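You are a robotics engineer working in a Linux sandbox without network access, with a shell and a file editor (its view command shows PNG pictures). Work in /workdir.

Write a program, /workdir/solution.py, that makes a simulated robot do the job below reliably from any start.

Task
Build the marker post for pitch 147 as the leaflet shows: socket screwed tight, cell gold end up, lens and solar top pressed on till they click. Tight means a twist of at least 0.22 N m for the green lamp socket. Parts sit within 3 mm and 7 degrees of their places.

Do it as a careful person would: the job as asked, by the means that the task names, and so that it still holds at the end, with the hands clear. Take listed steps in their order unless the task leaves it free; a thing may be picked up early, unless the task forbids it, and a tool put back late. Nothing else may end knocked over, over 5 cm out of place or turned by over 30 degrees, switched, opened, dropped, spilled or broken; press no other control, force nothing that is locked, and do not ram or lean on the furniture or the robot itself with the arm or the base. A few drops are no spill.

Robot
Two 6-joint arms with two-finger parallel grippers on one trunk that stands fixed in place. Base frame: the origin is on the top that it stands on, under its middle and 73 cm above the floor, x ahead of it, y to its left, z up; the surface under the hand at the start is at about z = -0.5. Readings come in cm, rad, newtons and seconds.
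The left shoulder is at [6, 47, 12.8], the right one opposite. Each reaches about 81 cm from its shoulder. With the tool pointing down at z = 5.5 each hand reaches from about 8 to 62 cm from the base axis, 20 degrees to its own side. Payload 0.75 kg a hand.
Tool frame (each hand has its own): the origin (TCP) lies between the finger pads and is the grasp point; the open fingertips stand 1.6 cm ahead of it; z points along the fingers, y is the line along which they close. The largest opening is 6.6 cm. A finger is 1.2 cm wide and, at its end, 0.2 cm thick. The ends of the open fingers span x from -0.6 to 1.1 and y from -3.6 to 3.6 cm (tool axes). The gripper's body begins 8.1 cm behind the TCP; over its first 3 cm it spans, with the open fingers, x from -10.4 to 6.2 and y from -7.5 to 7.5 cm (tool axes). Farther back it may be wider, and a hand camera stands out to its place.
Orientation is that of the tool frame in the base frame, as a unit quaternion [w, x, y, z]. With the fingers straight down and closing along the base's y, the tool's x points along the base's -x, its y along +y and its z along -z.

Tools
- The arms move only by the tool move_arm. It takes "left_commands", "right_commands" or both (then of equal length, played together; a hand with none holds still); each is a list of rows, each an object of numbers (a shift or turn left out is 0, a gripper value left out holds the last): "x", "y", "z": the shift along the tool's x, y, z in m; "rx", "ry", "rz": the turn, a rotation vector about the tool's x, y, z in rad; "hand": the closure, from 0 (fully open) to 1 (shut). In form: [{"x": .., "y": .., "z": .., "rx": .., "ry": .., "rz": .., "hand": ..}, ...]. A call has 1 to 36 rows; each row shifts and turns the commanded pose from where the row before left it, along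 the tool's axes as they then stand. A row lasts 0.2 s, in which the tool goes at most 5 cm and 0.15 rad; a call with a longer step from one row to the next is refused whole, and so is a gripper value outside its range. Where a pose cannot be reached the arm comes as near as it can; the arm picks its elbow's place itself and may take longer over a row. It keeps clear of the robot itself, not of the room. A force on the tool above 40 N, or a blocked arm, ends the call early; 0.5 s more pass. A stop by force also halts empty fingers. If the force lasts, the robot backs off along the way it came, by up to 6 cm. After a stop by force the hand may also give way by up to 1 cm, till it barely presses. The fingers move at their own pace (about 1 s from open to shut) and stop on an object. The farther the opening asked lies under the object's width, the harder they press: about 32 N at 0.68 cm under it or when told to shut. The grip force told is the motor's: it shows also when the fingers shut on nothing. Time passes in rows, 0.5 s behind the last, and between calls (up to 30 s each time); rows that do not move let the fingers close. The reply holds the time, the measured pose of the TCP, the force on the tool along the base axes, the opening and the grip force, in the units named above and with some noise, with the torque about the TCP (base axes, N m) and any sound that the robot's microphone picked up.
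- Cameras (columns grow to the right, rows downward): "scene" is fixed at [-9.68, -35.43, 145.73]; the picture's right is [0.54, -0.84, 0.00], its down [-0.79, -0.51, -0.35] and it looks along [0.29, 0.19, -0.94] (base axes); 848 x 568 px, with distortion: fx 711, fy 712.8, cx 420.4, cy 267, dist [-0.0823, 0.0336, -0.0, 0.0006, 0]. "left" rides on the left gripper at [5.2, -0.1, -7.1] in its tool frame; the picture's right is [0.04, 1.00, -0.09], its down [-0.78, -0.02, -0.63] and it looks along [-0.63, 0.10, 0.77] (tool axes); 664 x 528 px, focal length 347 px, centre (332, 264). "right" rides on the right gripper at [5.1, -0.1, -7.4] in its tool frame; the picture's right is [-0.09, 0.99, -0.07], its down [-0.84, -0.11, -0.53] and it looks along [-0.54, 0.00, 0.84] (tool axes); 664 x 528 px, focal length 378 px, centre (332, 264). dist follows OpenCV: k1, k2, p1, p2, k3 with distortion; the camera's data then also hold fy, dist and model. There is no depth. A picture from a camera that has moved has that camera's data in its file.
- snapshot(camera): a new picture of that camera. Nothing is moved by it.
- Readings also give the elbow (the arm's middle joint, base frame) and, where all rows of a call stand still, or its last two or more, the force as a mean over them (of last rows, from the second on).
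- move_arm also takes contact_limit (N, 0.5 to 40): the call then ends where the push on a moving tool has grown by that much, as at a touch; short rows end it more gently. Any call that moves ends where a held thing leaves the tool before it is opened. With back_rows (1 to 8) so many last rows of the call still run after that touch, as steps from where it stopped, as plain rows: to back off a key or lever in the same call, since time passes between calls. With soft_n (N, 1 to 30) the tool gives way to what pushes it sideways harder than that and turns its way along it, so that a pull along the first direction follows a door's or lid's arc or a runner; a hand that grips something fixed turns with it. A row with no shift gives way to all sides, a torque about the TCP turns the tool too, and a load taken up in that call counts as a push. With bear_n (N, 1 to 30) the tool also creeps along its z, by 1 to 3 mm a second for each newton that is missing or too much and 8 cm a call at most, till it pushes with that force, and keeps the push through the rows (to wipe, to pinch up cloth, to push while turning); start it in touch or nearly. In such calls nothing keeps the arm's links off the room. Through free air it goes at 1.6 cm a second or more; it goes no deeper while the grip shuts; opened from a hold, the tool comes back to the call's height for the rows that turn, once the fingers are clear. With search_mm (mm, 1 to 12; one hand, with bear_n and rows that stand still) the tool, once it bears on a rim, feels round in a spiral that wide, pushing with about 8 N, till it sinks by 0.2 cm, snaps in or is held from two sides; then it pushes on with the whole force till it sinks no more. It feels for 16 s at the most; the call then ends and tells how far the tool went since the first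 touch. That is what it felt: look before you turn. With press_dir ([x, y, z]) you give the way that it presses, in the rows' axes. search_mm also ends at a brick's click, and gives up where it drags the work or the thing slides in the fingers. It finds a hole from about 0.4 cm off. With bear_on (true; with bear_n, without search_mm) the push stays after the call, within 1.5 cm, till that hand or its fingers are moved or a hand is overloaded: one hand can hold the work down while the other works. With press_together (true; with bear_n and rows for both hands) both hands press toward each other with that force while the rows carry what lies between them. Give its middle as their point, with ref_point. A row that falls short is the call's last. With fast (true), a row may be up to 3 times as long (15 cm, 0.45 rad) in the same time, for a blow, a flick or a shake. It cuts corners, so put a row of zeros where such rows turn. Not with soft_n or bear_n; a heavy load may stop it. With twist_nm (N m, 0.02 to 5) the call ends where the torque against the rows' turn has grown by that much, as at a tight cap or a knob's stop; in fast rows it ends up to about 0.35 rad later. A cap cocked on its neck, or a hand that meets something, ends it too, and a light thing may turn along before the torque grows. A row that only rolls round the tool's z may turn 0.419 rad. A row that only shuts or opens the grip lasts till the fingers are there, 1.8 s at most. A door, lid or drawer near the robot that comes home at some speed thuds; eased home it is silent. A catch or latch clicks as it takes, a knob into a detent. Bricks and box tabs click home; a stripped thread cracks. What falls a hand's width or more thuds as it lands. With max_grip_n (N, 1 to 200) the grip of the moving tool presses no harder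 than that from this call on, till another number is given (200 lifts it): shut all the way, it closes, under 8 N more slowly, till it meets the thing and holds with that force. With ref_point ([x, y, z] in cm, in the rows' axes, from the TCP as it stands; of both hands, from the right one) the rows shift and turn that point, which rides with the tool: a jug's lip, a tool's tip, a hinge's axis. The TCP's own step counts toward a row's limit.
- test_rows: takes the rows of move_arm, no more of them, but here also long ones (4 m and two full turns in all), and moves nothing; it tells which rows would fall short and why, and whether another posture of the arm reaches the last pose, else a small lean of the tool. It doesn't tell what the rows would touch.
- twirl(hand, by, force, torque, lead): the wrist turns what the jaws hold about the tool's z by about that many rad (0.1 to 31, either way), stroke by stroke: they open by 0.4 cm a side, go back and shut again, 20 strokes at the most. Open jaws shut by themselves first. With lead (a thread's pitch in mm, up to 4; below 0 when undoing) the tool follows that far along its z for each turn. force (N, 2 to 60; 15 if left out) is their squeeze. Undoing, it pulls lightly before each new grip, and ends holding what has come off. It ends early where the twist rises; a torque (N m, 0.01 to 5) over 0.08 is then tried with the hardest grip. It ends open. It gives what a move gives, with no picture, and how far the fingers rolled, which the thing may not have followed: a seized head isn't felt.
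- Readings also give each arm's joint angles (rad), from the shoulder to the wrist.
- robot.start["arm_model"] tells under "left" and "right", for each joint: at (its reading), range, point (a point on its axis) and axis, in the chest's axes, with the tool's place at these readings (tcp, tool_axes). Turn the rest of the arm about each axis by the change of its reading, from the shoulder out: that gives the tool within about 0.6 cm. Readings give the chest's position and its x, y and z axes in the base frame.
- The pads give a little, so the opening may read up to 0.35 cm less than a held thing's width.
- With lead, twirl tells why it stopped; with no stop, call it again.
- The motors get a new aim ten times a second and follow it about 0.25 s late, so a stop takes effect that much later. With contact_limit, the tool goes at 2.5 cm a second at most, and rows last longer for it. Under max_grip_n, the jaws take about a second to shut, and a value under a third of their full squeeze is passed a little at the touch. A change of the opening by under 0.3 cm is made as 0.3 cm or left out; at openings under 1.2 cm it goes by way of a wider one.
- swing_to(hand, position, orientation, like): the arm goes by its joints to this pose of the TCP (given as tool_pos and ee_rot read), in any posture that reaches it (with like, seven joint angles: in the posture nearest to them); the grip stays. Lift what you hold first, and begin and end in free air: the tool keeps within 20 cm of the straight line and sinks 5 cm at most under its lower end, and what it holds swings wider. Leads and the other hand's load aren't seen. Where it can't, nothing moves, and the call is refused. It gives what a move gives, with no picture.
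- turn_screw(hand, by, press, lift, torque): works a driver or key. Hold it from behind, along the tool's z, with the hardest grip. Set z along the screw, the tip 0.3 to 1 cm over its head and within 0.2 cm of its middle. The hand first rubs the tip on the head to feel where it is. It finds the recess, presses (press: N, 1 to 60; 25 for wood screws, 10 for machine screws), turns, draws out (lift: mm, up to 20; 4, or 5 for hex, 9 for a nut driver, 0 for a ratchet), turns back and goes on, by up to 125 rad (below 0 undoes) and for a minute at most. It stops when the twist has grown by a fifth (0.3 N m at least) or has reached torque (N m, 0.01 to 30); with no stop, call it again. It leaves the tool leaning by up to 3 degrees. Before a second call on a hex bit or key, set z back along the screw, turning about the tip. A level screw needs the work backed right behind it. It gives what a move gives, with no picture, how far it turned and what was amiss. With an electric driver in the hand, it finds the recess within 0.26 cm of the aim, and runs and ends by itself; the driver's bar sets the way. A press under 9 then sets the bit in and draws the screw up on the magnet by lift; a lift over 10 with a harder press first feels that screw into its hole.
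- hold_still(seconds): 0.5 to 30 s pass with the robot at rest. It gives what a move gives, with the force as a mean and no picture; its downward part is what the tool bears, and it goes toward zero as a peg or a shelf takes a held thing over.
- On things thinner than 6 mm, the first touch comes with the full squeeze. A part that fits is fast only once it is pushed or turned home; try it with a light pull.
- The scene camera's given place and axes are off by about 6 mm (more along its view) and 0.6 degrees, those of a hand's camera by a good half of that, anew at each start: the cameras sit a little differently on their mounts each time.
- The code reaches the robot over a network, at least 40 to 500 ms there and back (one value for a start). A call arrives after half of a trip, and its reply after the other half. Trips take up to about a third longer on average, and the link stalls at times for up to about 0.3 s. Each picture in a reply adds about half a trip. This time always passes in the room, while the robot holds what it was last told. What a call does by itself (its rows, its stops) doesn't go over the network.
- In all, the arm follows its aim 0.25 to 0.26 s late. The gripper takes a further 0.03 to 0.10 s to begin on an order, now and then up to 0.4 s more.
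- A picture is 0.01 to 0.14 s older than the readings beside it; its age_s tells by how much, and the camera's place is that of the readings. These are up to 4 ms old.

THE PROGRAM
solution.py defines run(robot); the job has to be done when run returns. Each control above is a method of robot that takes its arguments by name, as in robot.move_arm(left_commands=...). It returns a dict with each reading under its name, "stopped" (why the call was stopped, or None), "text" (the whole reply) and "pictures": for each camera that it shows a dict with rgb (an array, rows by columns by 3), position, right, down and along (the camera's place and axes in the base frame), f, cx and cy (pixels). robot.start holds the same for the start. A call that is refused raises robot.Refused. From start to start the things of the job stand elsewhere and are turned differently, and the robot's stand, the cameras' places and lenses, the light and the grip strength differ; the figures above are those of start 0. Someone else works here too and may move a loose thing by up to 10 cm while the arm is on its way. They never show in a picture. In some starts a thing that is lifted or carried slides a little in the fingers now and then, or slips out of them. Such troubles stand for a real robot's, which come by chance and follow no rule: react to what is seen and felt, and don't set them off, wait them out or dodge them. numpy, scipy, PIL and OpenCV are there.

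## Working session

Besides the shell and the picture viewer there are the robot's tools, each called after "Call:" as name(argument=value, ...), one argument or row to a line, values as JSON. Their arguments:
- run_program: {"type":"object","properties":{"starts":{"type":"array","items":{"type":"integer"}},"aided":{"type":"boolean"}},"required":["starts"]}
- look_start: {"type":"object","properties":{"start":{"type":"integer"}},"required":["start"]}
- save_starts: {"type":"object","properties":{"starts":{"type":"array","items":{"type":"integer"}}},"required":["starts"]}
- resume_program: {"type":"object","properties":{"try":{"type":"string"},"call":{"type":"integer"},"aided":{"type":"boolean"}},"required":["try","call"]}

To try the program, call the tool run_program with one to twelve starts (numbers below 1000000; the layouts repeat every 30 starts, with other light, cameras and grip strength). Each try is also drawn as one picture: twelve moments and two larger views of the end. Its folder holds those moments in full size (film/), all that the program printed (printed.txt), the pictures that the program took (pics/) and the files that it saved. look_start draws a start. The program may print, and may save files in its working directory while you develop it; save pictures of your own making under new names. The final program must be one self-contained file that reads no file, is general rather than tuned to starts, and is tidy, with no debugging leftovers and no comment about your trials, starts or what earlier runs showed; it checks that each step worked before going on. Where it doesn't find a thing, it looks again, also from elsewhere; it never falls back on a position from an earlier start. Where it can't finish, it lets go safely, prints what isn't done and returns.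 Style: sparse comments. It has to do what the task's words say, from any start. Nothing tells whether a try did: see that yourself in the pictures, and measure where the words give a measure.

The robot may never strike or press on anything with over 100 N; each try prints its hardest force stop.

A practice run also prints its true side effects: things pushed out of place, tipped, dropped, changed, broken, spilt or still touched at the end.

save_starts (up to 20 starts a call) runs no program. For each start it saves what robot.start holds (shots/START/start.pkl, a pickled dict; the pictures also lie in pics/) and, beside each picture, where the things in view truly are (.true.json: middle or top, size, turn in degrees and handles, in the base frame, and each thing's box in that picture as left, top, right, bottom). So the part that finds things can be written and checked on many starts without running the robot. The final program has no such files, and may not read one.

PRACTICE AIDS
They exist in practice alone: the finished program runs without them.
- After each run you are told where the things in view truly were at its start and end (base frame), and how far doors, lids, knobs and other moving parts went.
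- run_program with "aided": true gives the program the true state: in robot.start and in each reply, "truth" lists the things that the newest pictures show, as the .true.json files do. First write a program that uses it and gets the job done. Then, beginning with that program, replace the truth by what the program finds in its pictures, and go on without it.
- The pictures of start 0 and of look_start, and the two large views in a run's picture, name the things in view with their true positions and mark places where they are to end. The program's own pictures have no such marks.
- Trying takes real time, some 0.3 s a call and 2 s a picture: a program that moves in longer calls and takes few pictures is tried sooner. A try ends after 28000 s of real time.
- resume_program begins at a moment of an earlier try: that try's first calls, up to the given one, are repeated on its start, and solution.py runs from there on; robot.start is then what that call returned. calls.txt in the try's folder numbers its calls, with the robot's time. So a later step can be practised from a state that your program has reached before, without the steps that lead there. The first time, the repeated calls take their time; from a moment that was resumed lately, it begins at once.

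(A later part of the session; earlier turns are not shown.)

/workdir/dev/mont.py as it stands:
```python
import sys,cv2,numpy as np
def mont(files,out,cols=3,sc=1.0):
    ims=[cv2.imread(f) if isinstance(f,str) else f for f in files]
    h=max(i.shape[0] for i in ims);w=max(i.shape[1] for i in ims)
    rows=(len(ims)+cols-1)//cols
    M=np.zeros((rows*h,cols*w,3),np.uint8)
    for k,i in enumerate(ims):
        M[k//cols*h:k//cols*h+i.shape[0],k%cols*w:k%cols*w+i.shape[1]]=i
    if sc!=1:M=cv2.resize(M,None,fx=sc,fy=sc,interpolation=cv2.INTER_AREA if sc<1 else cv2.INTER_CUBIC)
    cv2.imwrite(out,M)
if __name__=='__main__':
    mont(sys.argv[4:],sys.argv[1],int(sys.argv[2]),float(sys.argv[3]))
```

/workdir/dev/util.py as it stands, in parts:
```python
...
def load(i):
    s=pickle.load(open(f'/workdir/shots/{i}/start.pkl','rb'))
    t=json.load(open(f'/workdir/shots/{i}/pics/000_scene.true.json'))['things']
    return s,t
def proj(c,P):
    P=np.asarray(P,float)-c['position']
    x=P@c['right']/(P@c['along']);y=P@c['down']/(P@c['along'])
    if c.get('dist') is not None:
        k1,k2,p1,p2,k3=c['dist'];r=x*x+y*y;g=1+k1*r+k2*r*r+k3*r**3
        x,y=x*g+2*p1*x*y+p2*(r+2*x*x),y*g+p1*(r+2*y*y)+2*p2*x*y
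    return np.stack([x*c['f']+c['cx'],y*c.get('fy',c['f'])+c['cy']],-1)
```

Call:
run_program(
  starts=[0],
  aided=true,
)

```text
start 0: the program ran to its end; ended at 282 s after 167 calls; force stops 0; side effects: none; picture: runs/004_start0/film.png
truly, at the start (base frame, cm): black post plinth middle [27.5, 12.4, 0.3], turned 151.0 degrees; yellow reflector band middle [23.8, -52.8, 0.0], turned 134.0 degrees; green number block middle [53.1, -51.2, 1.0], turned 152.0 degrees; blue number block middle [48.4, -1.0, 1.0], turned 140.0 degrees; red number block middle [0.8, 19.7, 1.0], turned -23.0 degrees; yellow reflector band middle [17.4, -1.8, 0.0], turned 5.0 degrees; white tent block middle [43.6, 15.7, 1.0], turned -110.0 degrees; grey cover plate middle [44.8, -17.5, 0.0], turned -88.0 degrees; purple lamp cell middle [32.2, -28.3, 1.8], turned 54.0 degrees; white light ring middle [20.5, 22.8, 0.2], turned -72.0 degrees; green lamp socket middle [27.8, -41.5, 0.9], turned 157.0 degrees; clear lamp lens middle [18.0, -13.1, 1.8], turned -77.0 degrees; black solar top middle [44.0, -27.0, 0.3], turned -76.0 degrees; marker post foot middle [30.9, -8.5, 10.0], turned -80.0 degrees; leaflet middle [57.8, 26.3, 11.9], turned -80.0 degrees
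truly, at the end (base frame, cm): black post plinth middle [27.5, 12.4, 0.3], turned 151.0 degrees; yellow reflector band middle [23.8, -52.8, 0.0], turned 134.0 degrees; green number block middle [53.1, -51.2, 1.0], turned 152.0 degrees; blue number block middle [48.4, -1.0, 1.0], turned 140.0 degrees; red number block middle [0.8, 19.7, 1.0], turned -23.0 degrees; yellow reflector band middle [17.4, -1.8, 0.0], turned 5.0 degrees; white tent block middle [43.6, 15.7, 1.0], turned -110.0 degrees; grey cover plate middle [44.8, -17.5, 0.0], turned -88.0 degrees; purple lamp cell middle [32.2, -28.3, 1.8], turned 54.0 degrees; white light ring middle [12.3, 20.9, 0.2], turned -78.0 degrees; green lamp socket middle [27.8, -41.5, 0.9], turned 157.0 degrees; clear lamp lens middle [18.0, -13.1, 1.8], turned -77.0 degrees; black solar top middle [44.0, -27.0, 0.3], turned -76.0 degrees; marker post foot middle [30.9, -8.5, 10.0], turned -80.0 degrees; leaflet middle [57.8, 26.3, 11.9], turned -80.0 degrees
.1, 0.9] [0.04, -0.06, 0.0] w 6.61 0.1 fk [0.016 0.015 0.018] [] 0.7
 t 210.1 p [ 1.58 20.4   5.86] err [ 0.405 -0.077  0.266] dq(mrad) [  8. -11.  -4.  34.   6.  -6.] F [-0.6, 0.4, 1.5] [0.05, 0.03, -0.08] w 6.61 0.1 fk [-0.012 -0.005  0.015] [] 1.0
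 t 220.7 p [ 28.94 -12.06  25.83] err [-0.018 -0.196  5.268] dq(mrad) [  -2.  -54. -125.  -55.  168.   60.] F [0.4, 0.3, 1.8] [-0.07, 0.02, 0.03] w 6.61 0.0 fk [-0.027 -0.035 -0.068] [] 0.7
 t 225.2 p [ 30.61 -11.39  26.12] err [0.251 0.178 4.323] dq(mrad) [   1.    7. -156.  -31.  152.   59.] F [2.8, 3.0, 1.6] [-0.07, 0.01, -0.03] w 6.61 0.1 fk [-0.026  0.    -0.01 ] [] 0.7
 t 229.4 p [ 30.45 -10.2   26.92] err [0.224 0.152 4.226] dq(mrad) [  -2.   33. -188.   -2.  167.    7.] F [3.8, 4.4, 2.7] [-0.02, 0.07, 0.0] w 6.61 0.1 fk [-0.005 -0.038  0.003] [] 0.7
 t 237.6 p [31.19 -9.17 27.33] err [0.14  0.181 4.233] dq(mrad) [   1.   15. -164.  -21.  142.   71.] F [3.3, 4.1, 2.2] [-0.04, 0.04, 0.06] w 6.61 0.1 fk [ 0.019 -0.019  0.05 ] [] 1.2
 t 241.8 p [ 31.4  -10.79  27.01] err [ 0.116 -0.11   4.456] dq(mrad) [  -2.  -22. -130.  -64.  105.  128.] F [2.9, 3.3, 0.8] [-0.09, 0.02, 0.05] w 6.61 0.1 fk [-0.049  0.036  0.044] [] 0.7
 t 246.0 p [ 31.65 -13.31  29.36] err [-0.077 -0.12   5.05 ] dq(mrad) [  -2.  -51. -115.  -63.   56.  157.] F [1.3, 0.6, 1.0] [-0.02, -0.01, 0.08] w 6.61 0.1 fk [-0.011  0.001  0.016] [] 0.7
 t 255.2 p [ 23.   -22.56  22.76] err [ 0.131 -0.151  4.541] dq(mrad) [  -4.  -27. -134.  -13.  154.   20.] F [2.0, 1.7, 1.1] [-0.07, 0.03, 0.01] w 6.61 0.1 fk [0.005 0.027 0.019] [] 0.8
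 t 261.0 p [21.75 -8.1  31.67] err [-0.25 -0.1   4.67] dq(mrad) [   8.   54. -242.   -5.  186.    9.] F [-2.2, -3.9, -3.6] [0.04, 0.01, 0.02] w 6.61 0.0 fk [-0.034 -0.004 -0.012] [] 1.0
 t 264.4 p [21.85 -7.98 31.65] err [-0.15  0.02  4.65] dq(mrad) [   8.   60. -252.   -7.  188.   -1.] F [-1.6, -0.8, -1.7] [0.03, -0.06, -0.02] w 6.61 0.0 fk [-0.043  0.006  0.032] [] 1.6
 t 270.1 p [21.92 -8.03 31.65] err [-0.08 -0.03  4.65] dq(mrad) [   8.   63. -258.  -10.  195.    8.] F [-1.3, -3.8, -1.2] [-0.06, 0.01, -0.01] w 6.61 0.1 fk [-0.075  0.003  0.071] [] 2.4
 t 274.6 p [21.89 -1.71 36.19] err [-0.11  0.29  4.19] dq(mrad) [   2.  -26. -124. -240.  -27.  266.] F [2.1, 2.5, 1.3] [-0.04, -0.01, 0.11] w 6.61 0.1 fk [ 0.036 -0.016  0.034] [] 2.0
 t 281.4 p [21.78 -8.2  31.62] err [-0.22 -0.2   4.62] dq(mrad) [   6.   12. -170.   -1.  137.  -89.] F [-2.1, -4.1, -2.3] [0.07, 0.04, 0.05] w 6.61 0.0 fk [-0.013 -0.027 -0.009] [] 3.0
```

```bash
cd /workdir; cut -c1-130 runs/004_start0/printed.txt | head -40; ls runs/004_start0/pics/*.png | wc -l; f=(runs/004_start0/pics/*.png); python3 dev/mont.py /tmp/m.png 3 0.95 ${f[@]:3:12}
```

```text
 t 6.2 p [ 26.49 -41.48   5.55] err [0.193 0.399 0.24 ] dq(mrad) [ 6. -5. -7. 14.  1. -5.] F [0.1, 0.2, 1.2] [-0.03, 0.02, 0.02] w
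 t 10.9 p [ 24.71 -41.99   4.64] err [0.079 0.31  0.398] dq(mrad) [  6. -15.  -6.  16.  13.  -3.] F [-0.2, 0.0, 0.9] [-0.06, 0.02,
 t 18.8 p [ 27.19 -41.78   6.07] err [0.143 0.14  0.576] dq(mrad) [ -7. -17.  -8.  12.  22.  -7.] F [0.1, 0.3, 2.9] [0.02, 0.06, 0
 t 26.1 p [ 22.39 -52.15   4.78] err [0.064 0.17  0.37 ] dq(mrad) [-11. -14.  -5.  23.  15. -21.] F [-0.3, -0.6, 1.3] [-0.01, 0.08
 t 30.6 p [ 20.67 -51.64   5.75] err [-0.022  0.147  2.408] dq(mrad) [ -22. -105.  -61.   35.  159.  -35.] F [-0.6, 0.3, 3.2] [0.0
 t 38.4 p [ 22.83 -52.55   9.34] err [-0.109  0.204  4.746] dq(mrad) [ -20. -160. -122. -116.  265.  162.] F [-1.4, -0.5, 0.8] [0.
 t 46.8 p [ 51.39 -51.01  10.14] err [-0.166  0.052  4.73 ] dq(mrad) [ -5. -61. -71.  16. 130.  -2.] F [1.2, -0.6, 1.8] [0.06, 0.0
 t 51.3 p [ 49.73 -50.92   9.19] err [-0.114 -0.01   4.848] dq(mrad) [ -7. -93. -63.  23. 158. -10.] F [0.2, -0.3, 2.0] [0.01, 0.0
 t 59.2 p [ 52.23 -51.24  10.47] err [-0.02   0.108  4.876] dq(mrad) [ -4. -86. -64. -55. 146.  76.] F [0.3, -0.3, 1.1] [-0.01, 0.
 t 68.1 p [ 31.06 -29.26  11.21] err [ 0.122 -0.06   5.   ] dq(mrad) [ -9. -88. -89.   9. 167.  -7.] F [0.8, -0.1, 2.0] [0.0, 0.01
 t 72.6 p [ 29.62 -30.2   10.14] err [ 0.08  -0.001  4.998] dq(mrad) [   0. -133.  -89.   -3.  211.    5.] F [0.6, 0.4, 1.8] [-0.0
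 t 80.6 p [ 31.91 -28.8   11.54] err [0.259 0.166 5.146] dq(mrad) [  -2. -119.  -97. -142.  186.  160.] F [1.0, 0.4, 1.5] [-0.04, 
 t 88.5 p [ 42.67 -27.62   9.91] err [0.042 0.102 5.2  ] dq(mrad) [ -2. -77. -75.  10. 137.  -2.] F [-0.2, 0.9, 0.9] [-0.01, 0.07,
 t 92.9 p [ 41.15 -28.37   8.79] err [0.042 0.152 5.148] dq(mrad) [  -1. -112.  -68.   16.  169.  -10.] F [0.4, -0.2, 1.5] [-0.05,
 t 100.8 p [ 43.3  -27.45  10.1 ] err [-0.067  0.136  5.206] dq(mrad) [  -0. -108.  -68. -112.  160.  123.] F [0.8, 0.7, 2.0] [-0.
 t 109.2 p [ 43.56 -18.52   9.69] err [-0.006 -0.082  5.28 ] dq(mrad) [ -4. -68. -73.   5. 131.  -2.] F [-0.5, 0.9, 2.4] [-0.06, 0
 t 113.7 p [ 42.23 -19.41   8.59] err [0.032 0.068 5.248] dq(mrad) [ -2. -98. -61.  14. 152. -14.] F [0.1, 0.4, 0.9] [-0.06, 0.03,
 t 121.6 p [ 44.26 -18.02   9.74] err [-0.012  0.162  5.146] dq(mrad) [  1. -94. -57. -71. 129.  87.] F [-0.8, 0.7, 2.2] [-0.06, 0
 t 132.4 p [ 17.56 -14.41  11.3 ] err [0.077 0.151 5.09 ] dq(mrad) [  1. -82. -86.  -5. 153.   5.] F [0.1, -0.2, 1.4] [-0.06, 0.04
 t 136.9 p [ 16.9  -16.11  10.39] err [-0.009  0.071  5.248] dq(mrad) [   3. -129.  -83.   -5.  198.    2.] F [-1.2, 1.0, 1.5] [-0
 t 144.8 p [ 17.92 -13.89  11.32] err [-0.012  0.07   4.926] dq(mrad) [   6. -114.  -78. -153.  161.  164.] F [0.7, 0.3, 1.7] [-0.
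 t 155.0 p [19.94 24.05  5.12] err [ 0.237 -0.08   0.51 ] dq(mrad) [  3. -13.  -9.   7.  11.  -7.] F [0.4, -0.2, 1.0] [0.06, 0.02,
 t 159.6 p [19.03 25.56  4.06] err [ 0.21  -0.044  0.518] dq(mrad) [ -0. -19.  -6.  26.  15. -28.] F [0.0, -0.3, 2.0] [0.05, 0.03,
 t 167.5 p [20.42 23.39  5.28] err [ 0.157 -0.24   0.486] dq(mrad) [ -9. -12.  -9.  39.   2. -39.] F [0.7, 0.3, 2.2] [0.04, 0.03, 
 t 175.7 p [26.97 13.47  5.32] err [ 0.288 -0.247  0.61 ] dq(mrad) [  1.  -4. -20.   5.  16.  -9.] F [0.2, -1.4, 0.4] [0.05, 0.07,
 t 180.4 p [25.97 15.    4.18] err [ 0.195 -0.176  0.538] dq(mrad) [ -3.  -9. -10.  19.  10. -16.] F [-0.1, 0.0, 0.2] [0.04, 0.05,
 t 188.3 p [27.39 13.08  5.54] err [ 0.14  -0.146  0.646] dq(mrad) [ -3. -14. -10.  36.  10. -31.] F [0.8, -0.7, 1.9] [0.1, 0.04, 
 t 197.6 p [ 1.33 21.07  5.57] err [ 0.24  -0.153  0.16 ] dq(mrad) [ -2.  -5.  -2.  19.   0. -10.] F [-0.4, -1.4, 1.7] [0.11, 0.01
 t 202.1 p [ 1.7  22.89  4.63] err [ 0.288 -0.021  0.288] dq(mrad) [  1. -14.  -4.  35.  17. -24.] F [-0.5, -0.1, 0.9] [0.04, -0.0
 t 210.1 p [ 1.58 20.4   5.86] err [ 0.405 -0.077  0.266] dq(mrad) [  8. -11.  -4.  34.   6.  -6.] F [-0.6, 0.4, 1.5] [0.05, 0.03,
 t 220.7 p [ 28.94 -12.06  25.83] err [-0.018 -0.196  5.268] dq(mrad) [  -2.  -54. -125.  -55.  168.   60.] F [0.4, 0.3, 1.8] [-0.
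 t 225.2 p [ 30.61 -11.39  26.12] err [0.251 0.178 4.323] dq(mrad) [   1.    7. -156.  -31.  152.   59.] F [2.8, 3.0, 1.6] [-0.07,
 t 229.4 p [ 30.45 -10.2   26.92] err [0.224 0.152 4.226] dq(mrad) [  -2.   33. -188.   -2.  167.    7.] F [3.8, 4.4, 2.7] [-0.02,
 t 237.6 p [31.19 -9.17 27.33] err [0.14  0.181 4.233] dq(mrad) [   1.   15. -164.  -21.  142.   71.] F [3.3, 4.1, 2.2] [-0.04, 0.
 t 241.8 p [ 31.4  -10.79  27.01] err [ 0.116 -0.11   4.456] dq(mrad) [  -2.  -22. -130.  -64.  105.  128.] F [2.9, 3.3, 0.8] [-0.
 t 246.0 p [ 31.65 -13.31  29.36] err [-0.077 -0.12   5.05 ] dq(mrad) [  -2.  -51. -115.  -63.   56.  157.] F [1.3, 0.6, 1.0] [-0.
 t 255.2 p [ 23.   -22.56  22.76] err [ 0.131 -0.151  4.541] dq(mrad) [  -4.  -27. -134.  -13.  154.   20.] F [2.0, 1.7, 1.1] [-0.
 t 261.0 p [21.75 -8.1  31.67] err [-0.25 -0.1   4.67] dq(mrad) [   8.   54. -242.   -5.  186.    9.] F [-2.2, -3.9, -3.6] [0.04, 
 t 264.4 p [21.85 -7.98 31.65] err [-0.15  0.02  4.65] dq(mrad) [   8.   60. -252.   -7.  188.   -1.] F [-1.6, -0.8, -1.7] [0.03, 
 t 270.1 p [21.92 -8.03 31.65] err [-0.08 -0.03  4.65] dq(mrad) [   8.   63. -258.  -10.  195.    8.] F [-1.3, -3.8, -1.2] [-0.06,
46
```

View /tmp/m.png

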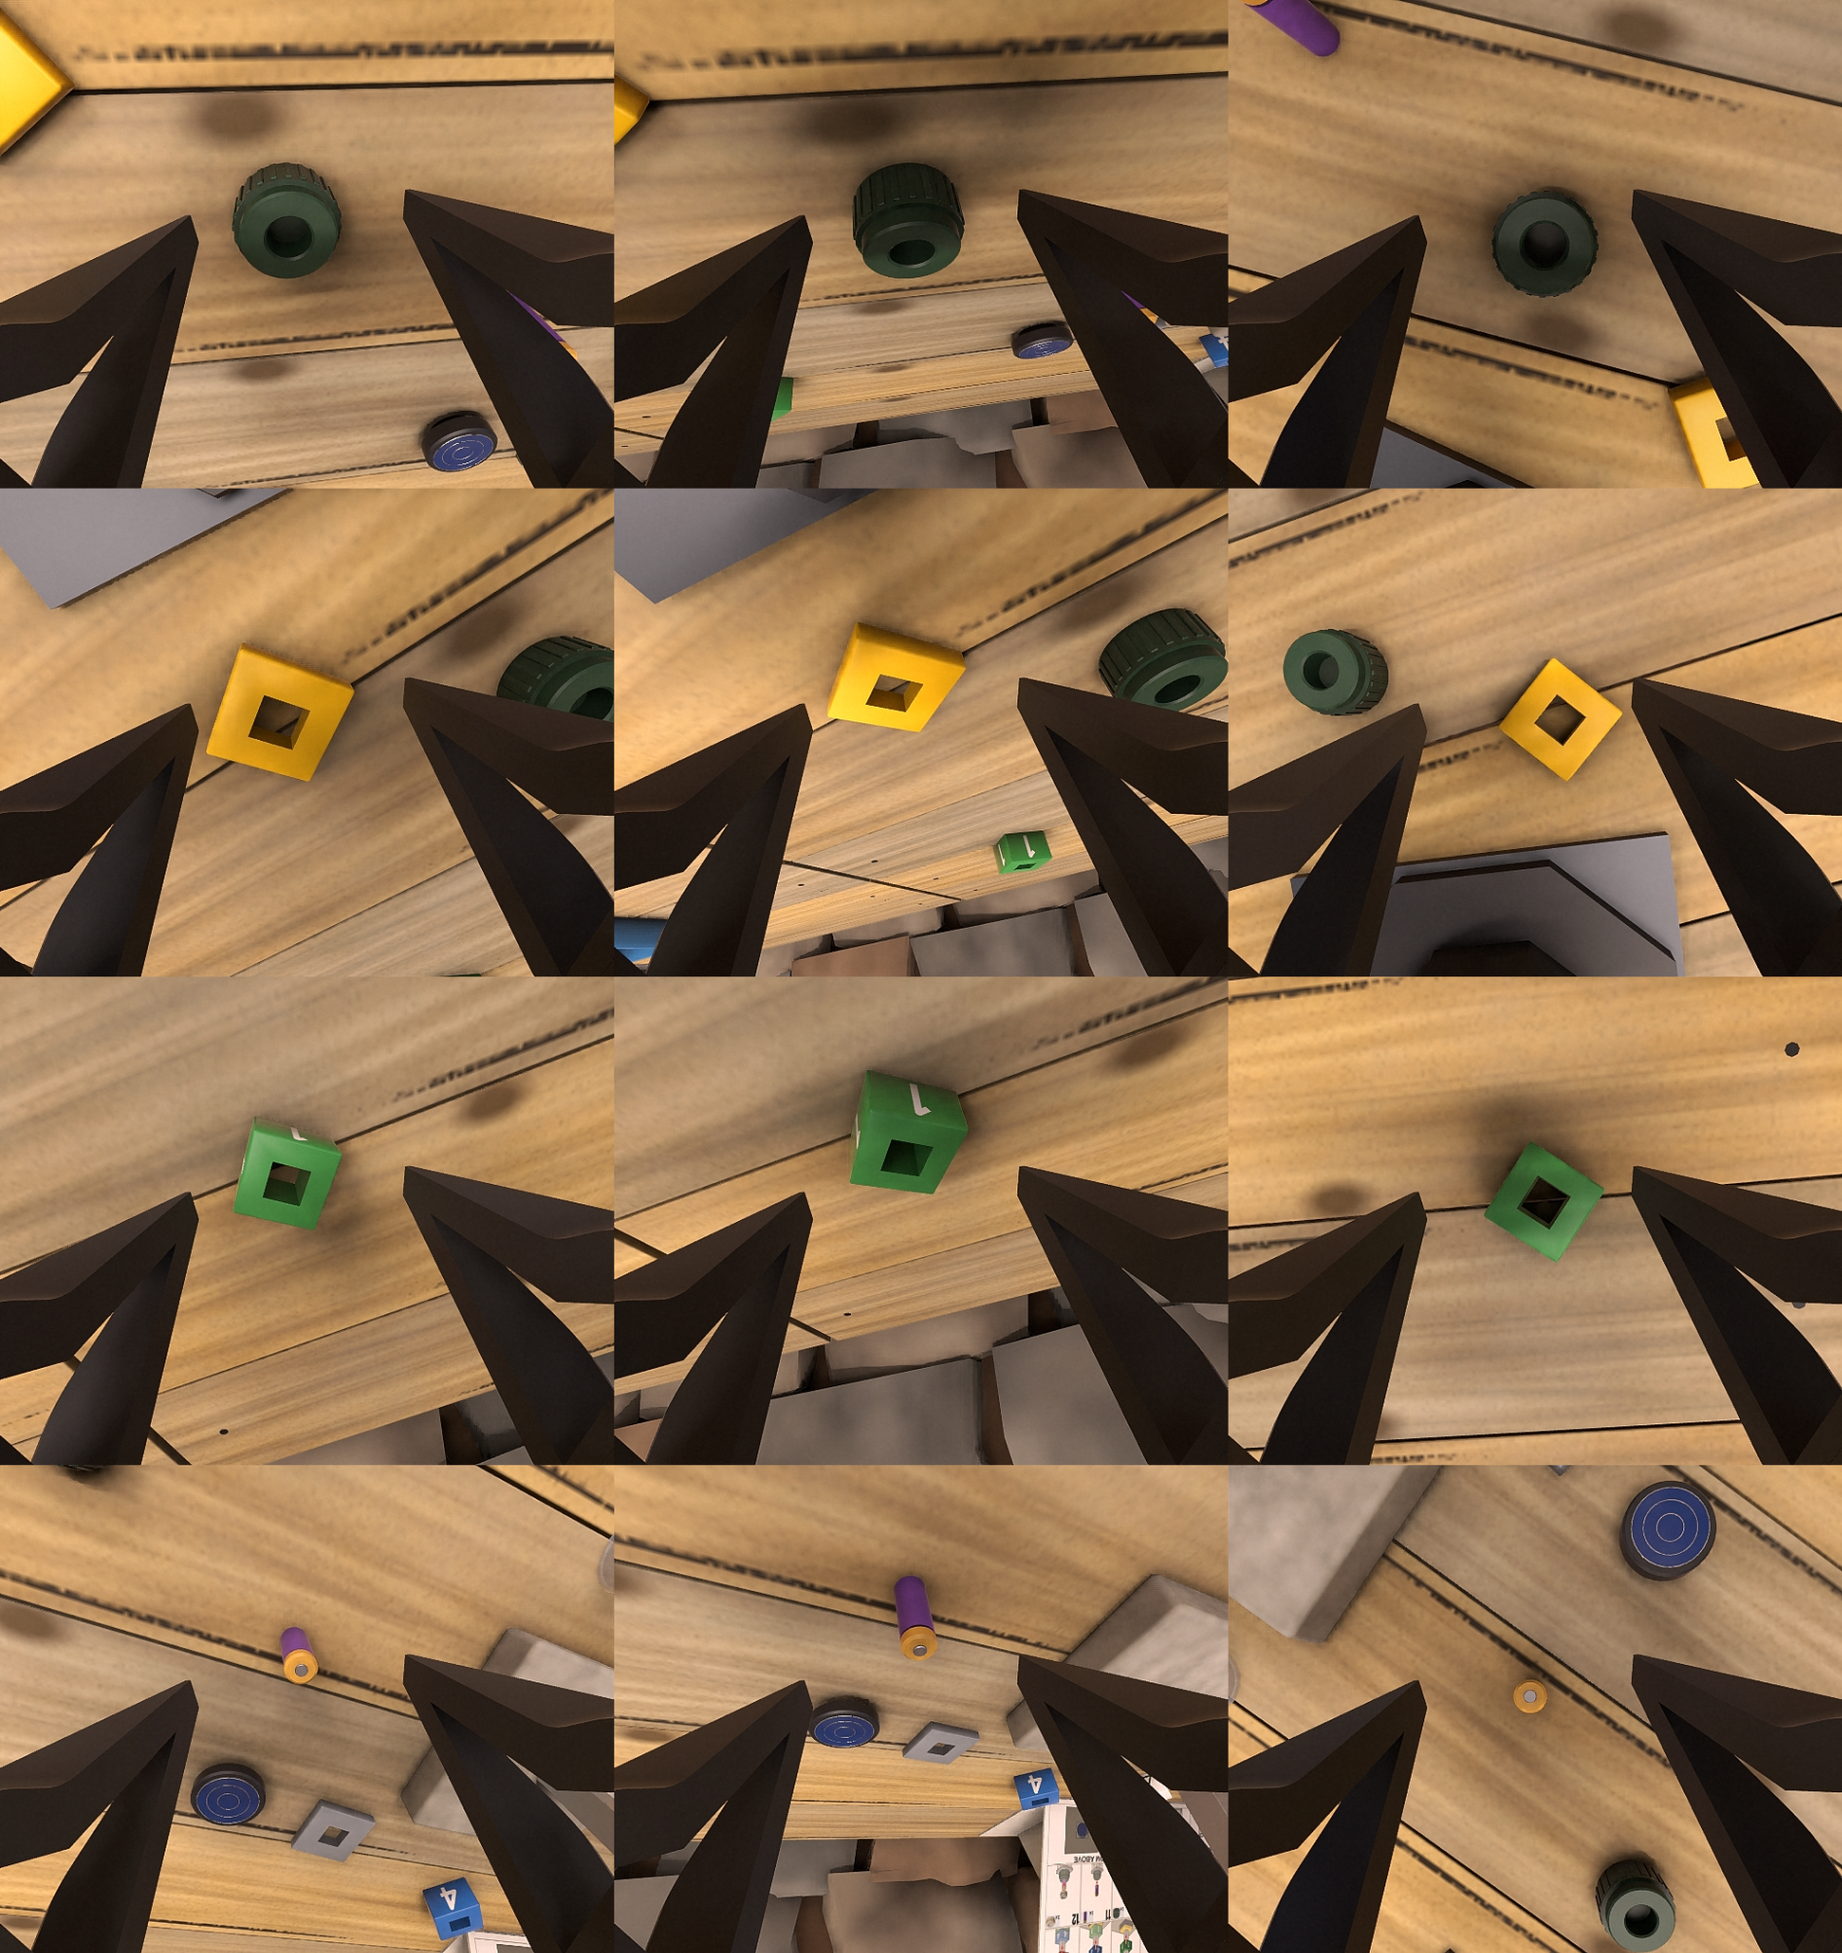

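```bash
cd /workdir; f=(runs/004_start0/pics/*.png); python3 dev/mont.py /tmp/m.png 3 0.95 ${f[@]:16:1} ${f[@]:21:8} ; python3 dev/mont.py /tmp/l.png 3 0.95 ${f[@]:33:12}; python3 - <<'E'
import pickle
L=pickle.load(open('runs/004_start0/log.pkl','rb'))
import collections
C=collections.Counter()
for i,(n,k,r) in enumerate(L):
    for l in r['text'].split('\n'):
        key=l.split(':')[0]
        C[key]+=1
        if key not in L[0][2] and 'allow' not in key and key!='taken':print(i,l)
print(L[0][2]['truth'][0]); print(L[5][2]['truth'][:3], L[5][2]['pictures']['right'].keys())
E
```

```text
20 right hand out of reach, approached as far as the arm can: row 3 (row 3: the arm would meet the robot's body; short by 2.1 cm and 0.0 rad)
24 right hand out of reach, approached as far as the arm can: row 3 (row 3: the arm would meet the robot's body; short by 2.3 cm and 0.0 rad)
{'name': 'black post plinth', 'centre': [27.5, 12.4, 0.3], 'size': [5.2, 5.2, 1.7], 'yaw': 151.0, 'tilt': 0, 'foot_top_z': [-0.5, 1.2]}
[{'name': 'black post plinth', 'centre': [27.5, 12.4, 0.3], 'size': [5.2, 5.2, 1.7], 'yaw': 151.0, 'tilt': 0, 'foot_top_z': [-0.5, 1.2]}, {'name': 'yellow reflector band', 'centre': [23.8, -52.8, 0.0], 'size': [4.7, 4.7, 1.1], 'yaw': 134.0, 'tilt': 0, 'foot_top_z': [-0.5, 0.6]}, {'name': 'green number block', 'centre': [53.1, -51.2, 1.0], 'size': [4.4, 4.4, 3.0], 'yaw': 152.0, 'tilt': 0, 'foot_top_z': [-0.5, 2.4]}] dict_keys(['position', 'right', 'down', 'along', 'f', 'cx', 'cy', 'age_s', 'rgb'])
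```

View /tmp/m.png

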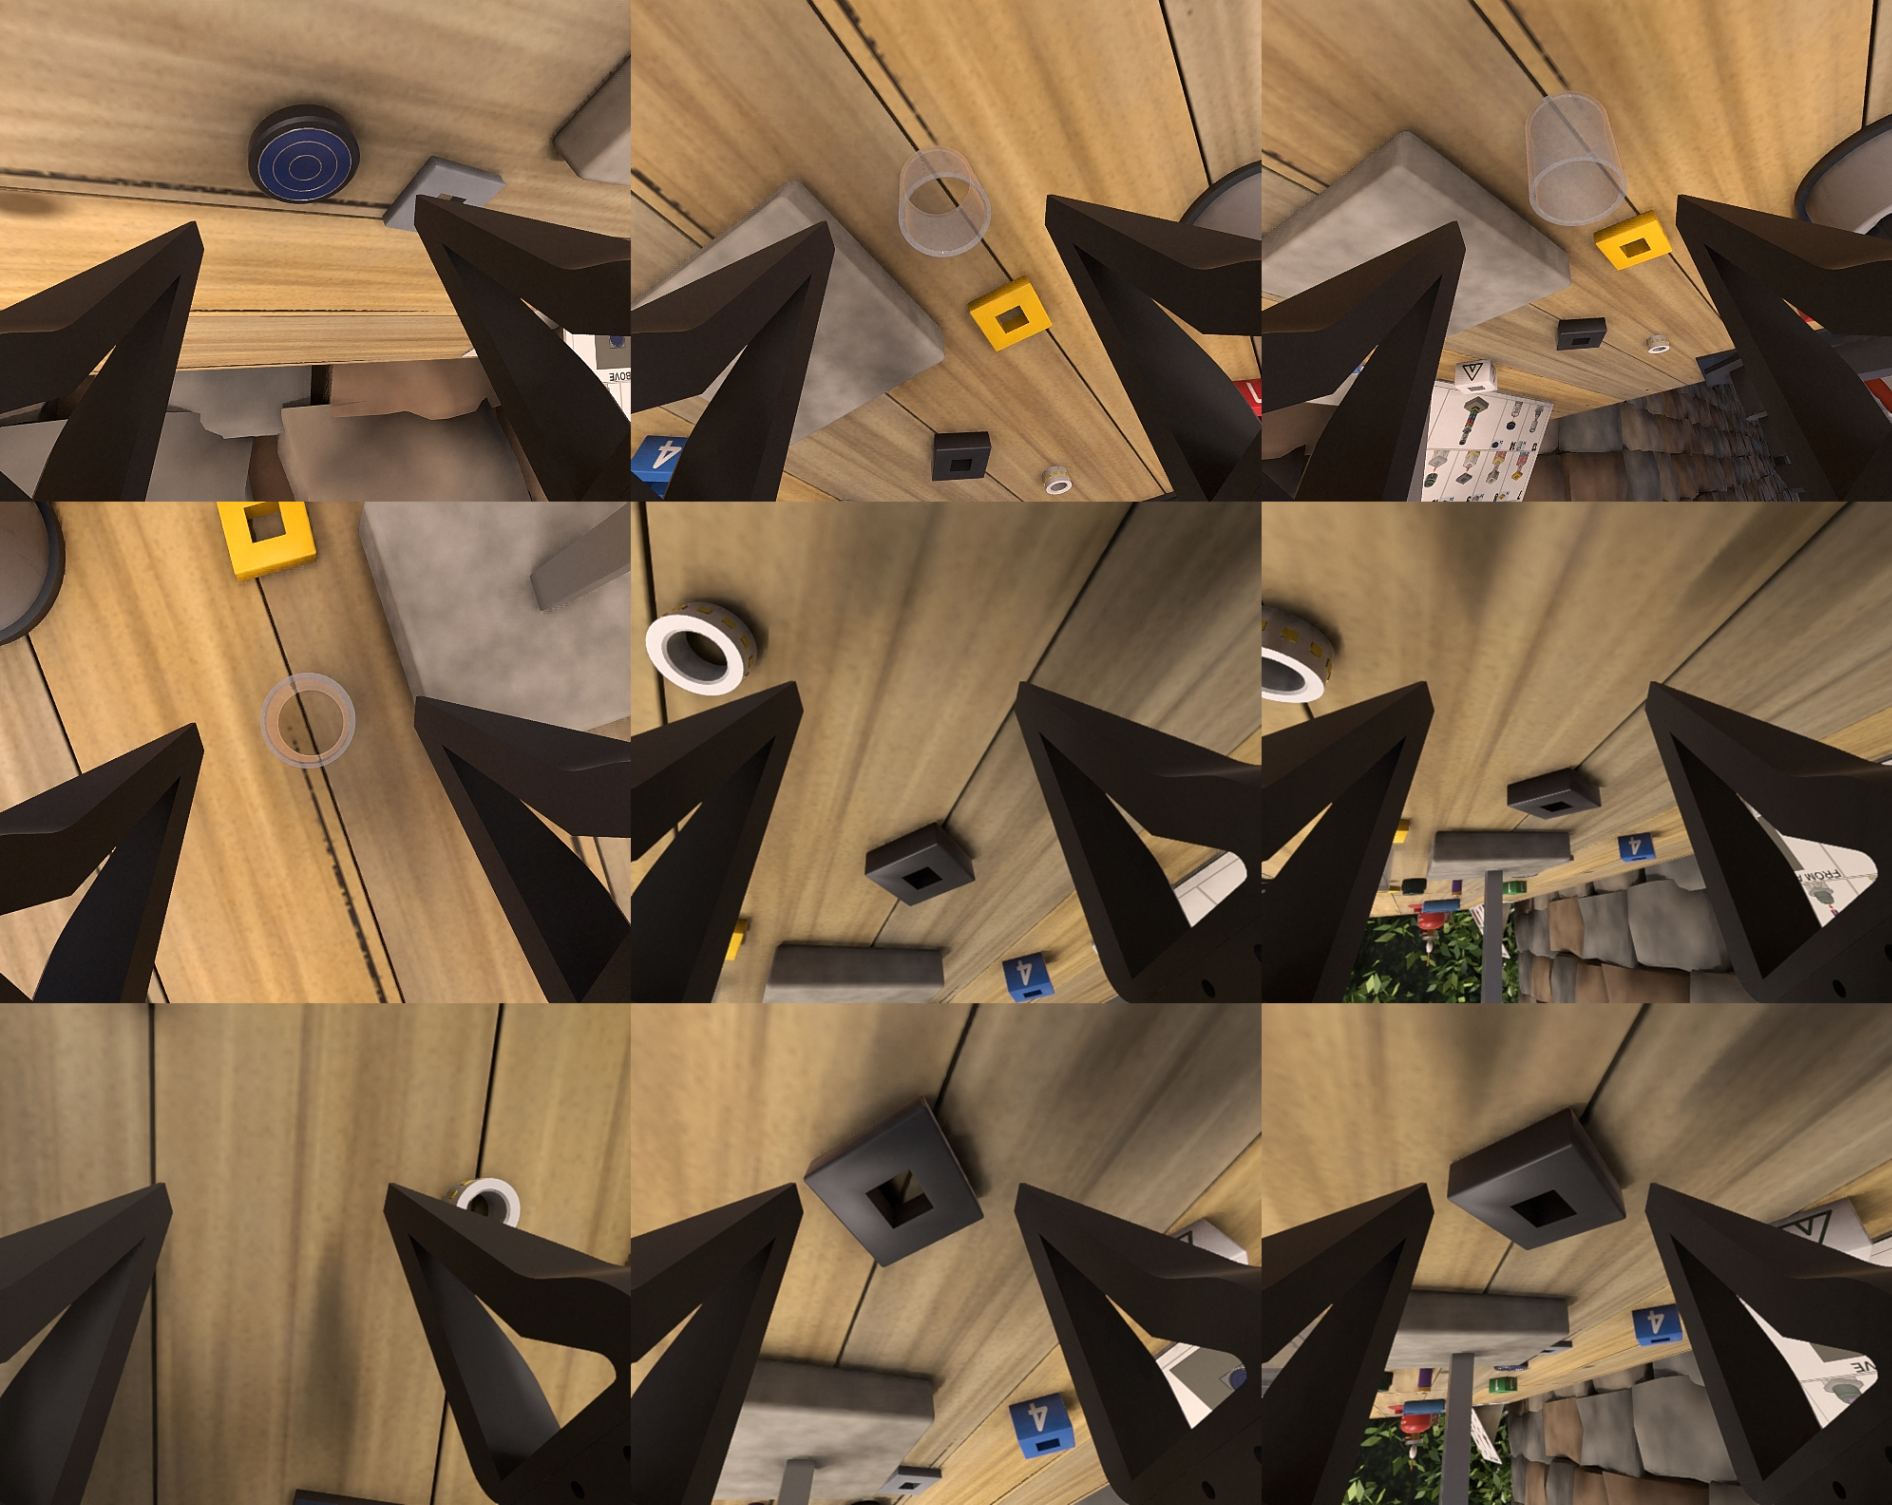

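View /tmp/l.png

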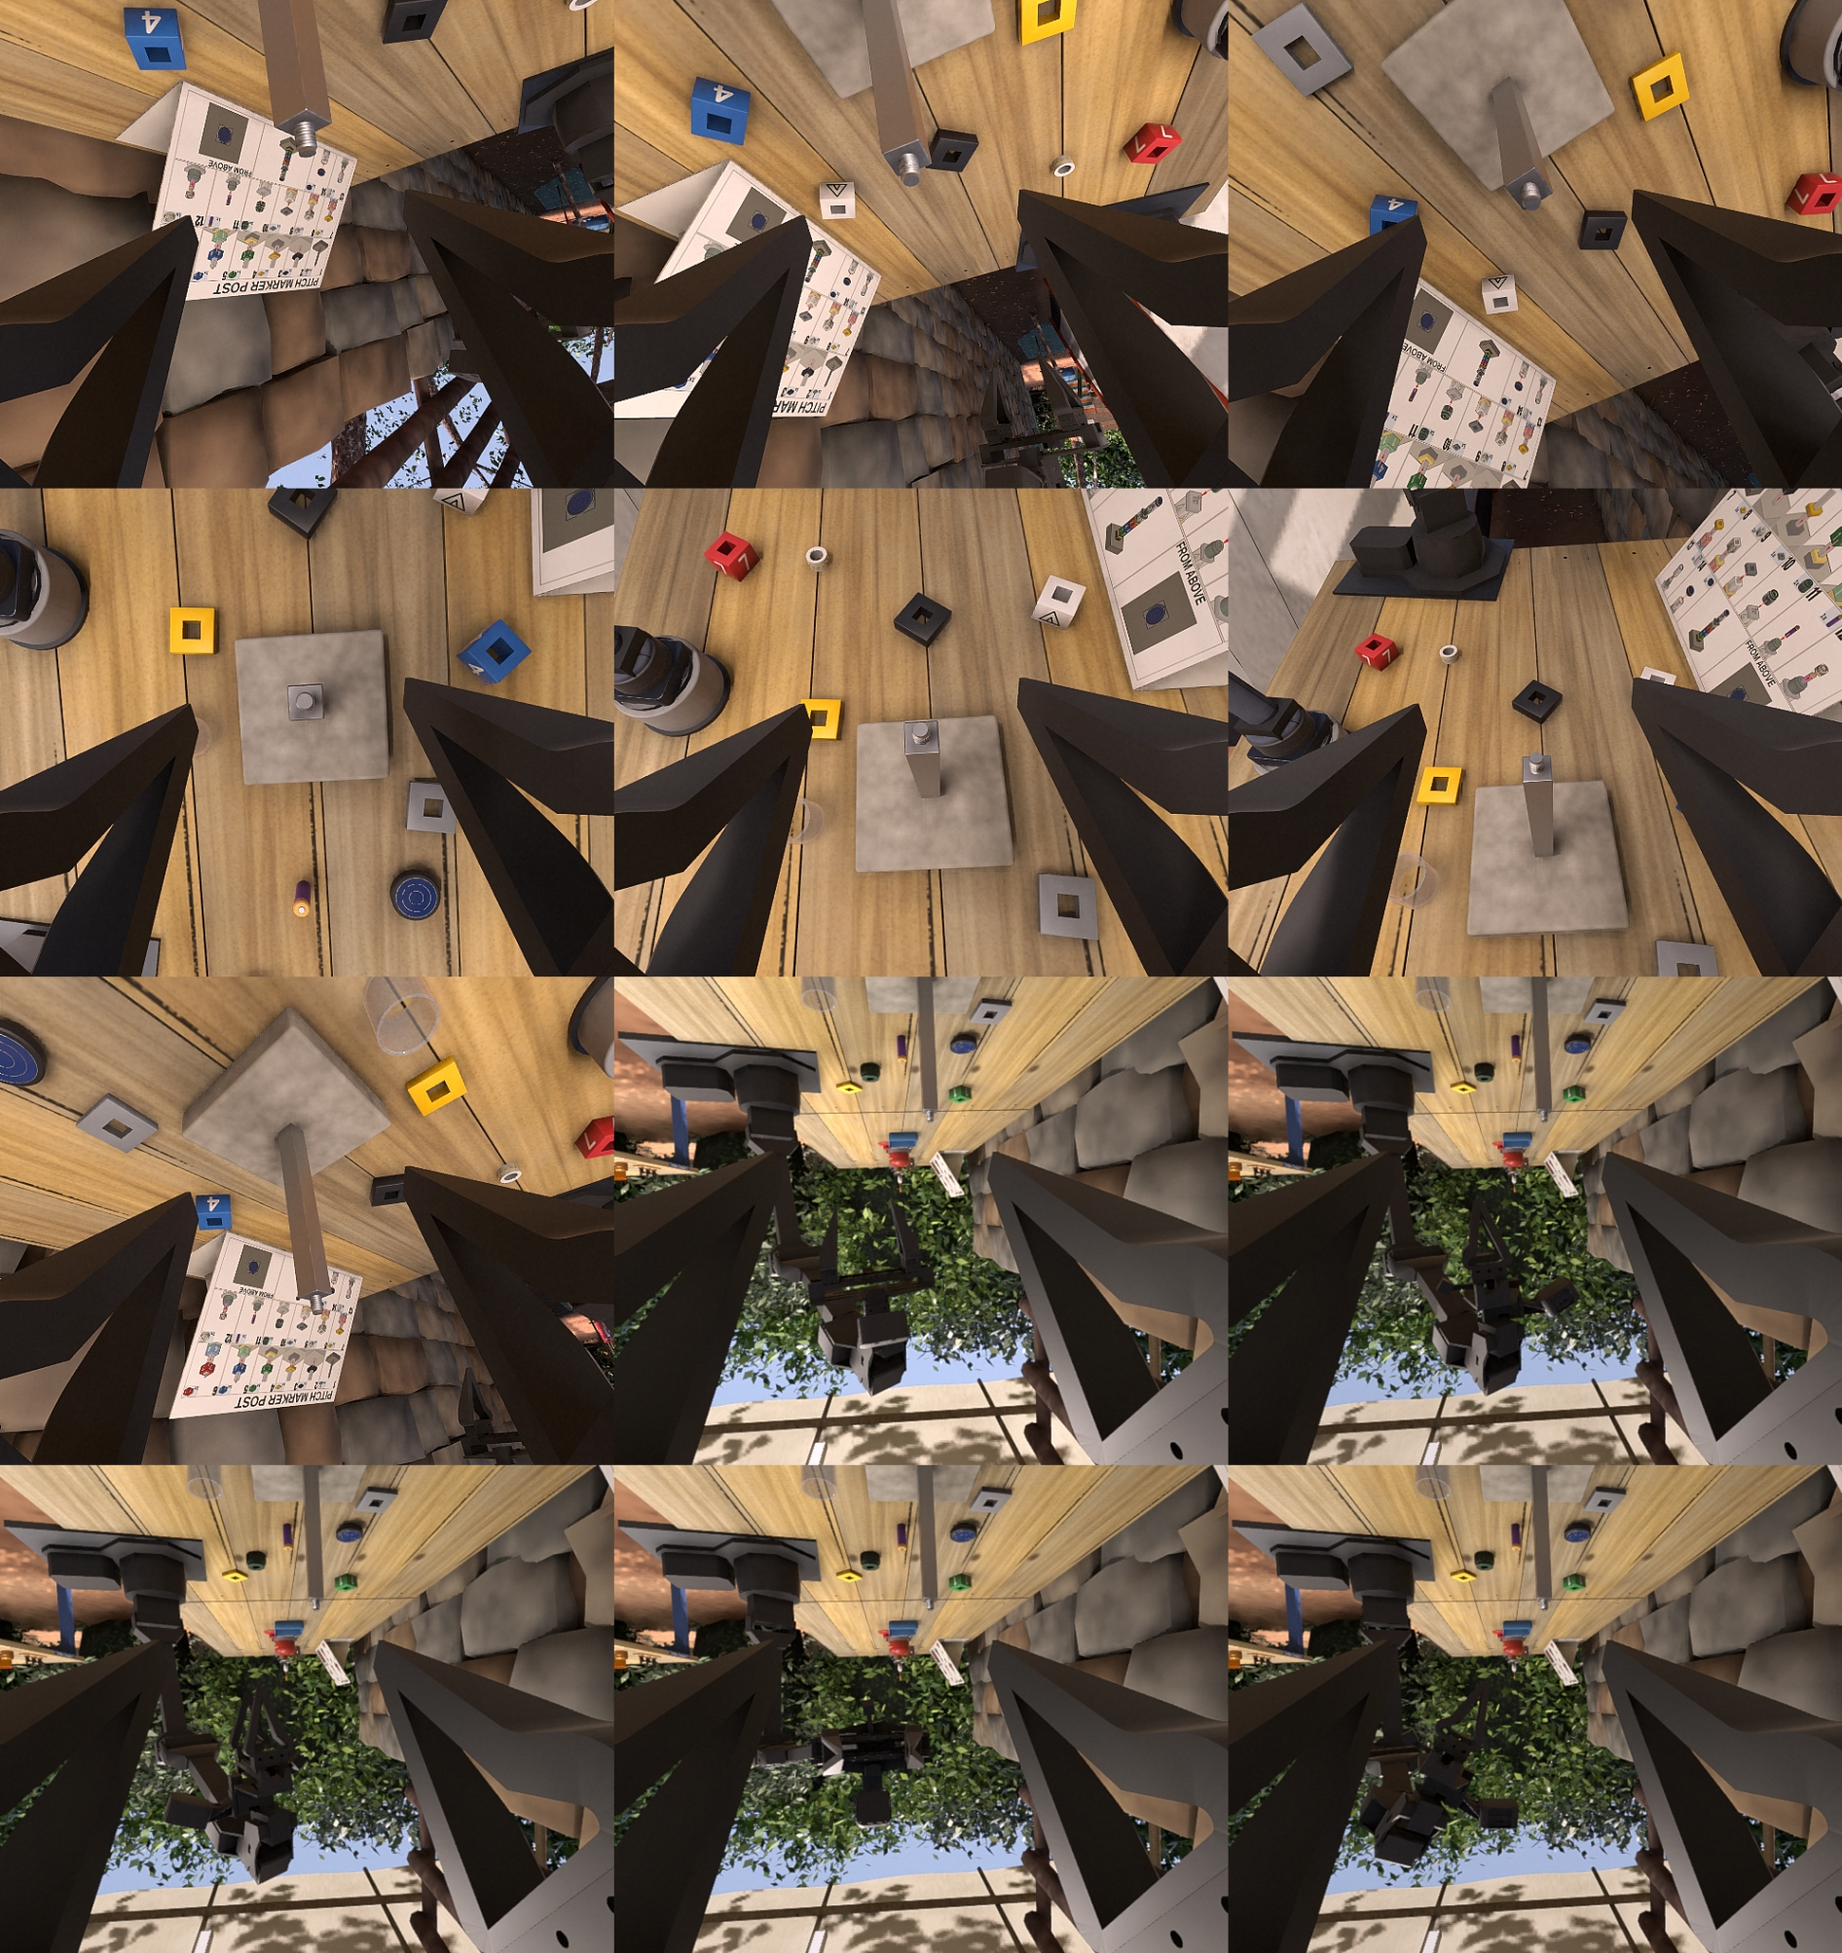

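```bash
cd /workdir; cat > /tmp/a.py <<'E'
from dev.util import *
ims=[]
# plan views of the table and side views of the plane y=0
for i in (0,7,4):
    s,t=load(i);c=s['pictures']['scene']
    Y,X=np.meshgrid(np.linspace(80,-80,640),np.linspace(100,-40,560))
    m=proj(c,np.stack([X,Y,X*0],-1)).astype('f')
    im=cv2.remap(c['rgb'][...,::-1].copy(),m[...,0],m[...,1],cv2.INTER_CUBIC)
    o=im.copy();o[::40]=255;o[:,::40]=255;o[400]=o[:,320]=(0,0,255);ims.append(cv2.addWeighted(im,.7,o,.3,0))
for i in (5,6,22,12,11,20):
    s,t=load(i);c=s['pictures']['scene']
    X,Z=np.meshgrid(np.linspace(-80,80,640),np.linspace(120,-20,560))
    m=proj(c,np.stack([X,X*0,Z],-1)).astype('f')
    im=cv2.remap(c['rgb'][...,::-1].copy(),m[...,0],m[...,1],cv2.INTER_CUBIC)
    o=im.copy();o[::40]=255;o[:,::40]=255;o[480]=o[:,320]=(0,0,255);ims.append(cv2.addWeighted(im,.7,o,.3,0))
mont(ims,'/tmp/m.png',3,1)
import glob
f=sorted(glob.glob('runs/004_start0/pics/*.png'))[40:45]
mont([(255*(cv2.imread(x)[220:460,130:390]/110.).clip(0,1)).astype('uint8') for x in f],'/tmp/l.png',3,2.4)
E
python3 /tmp/a.py
```

```text
(no output)
```

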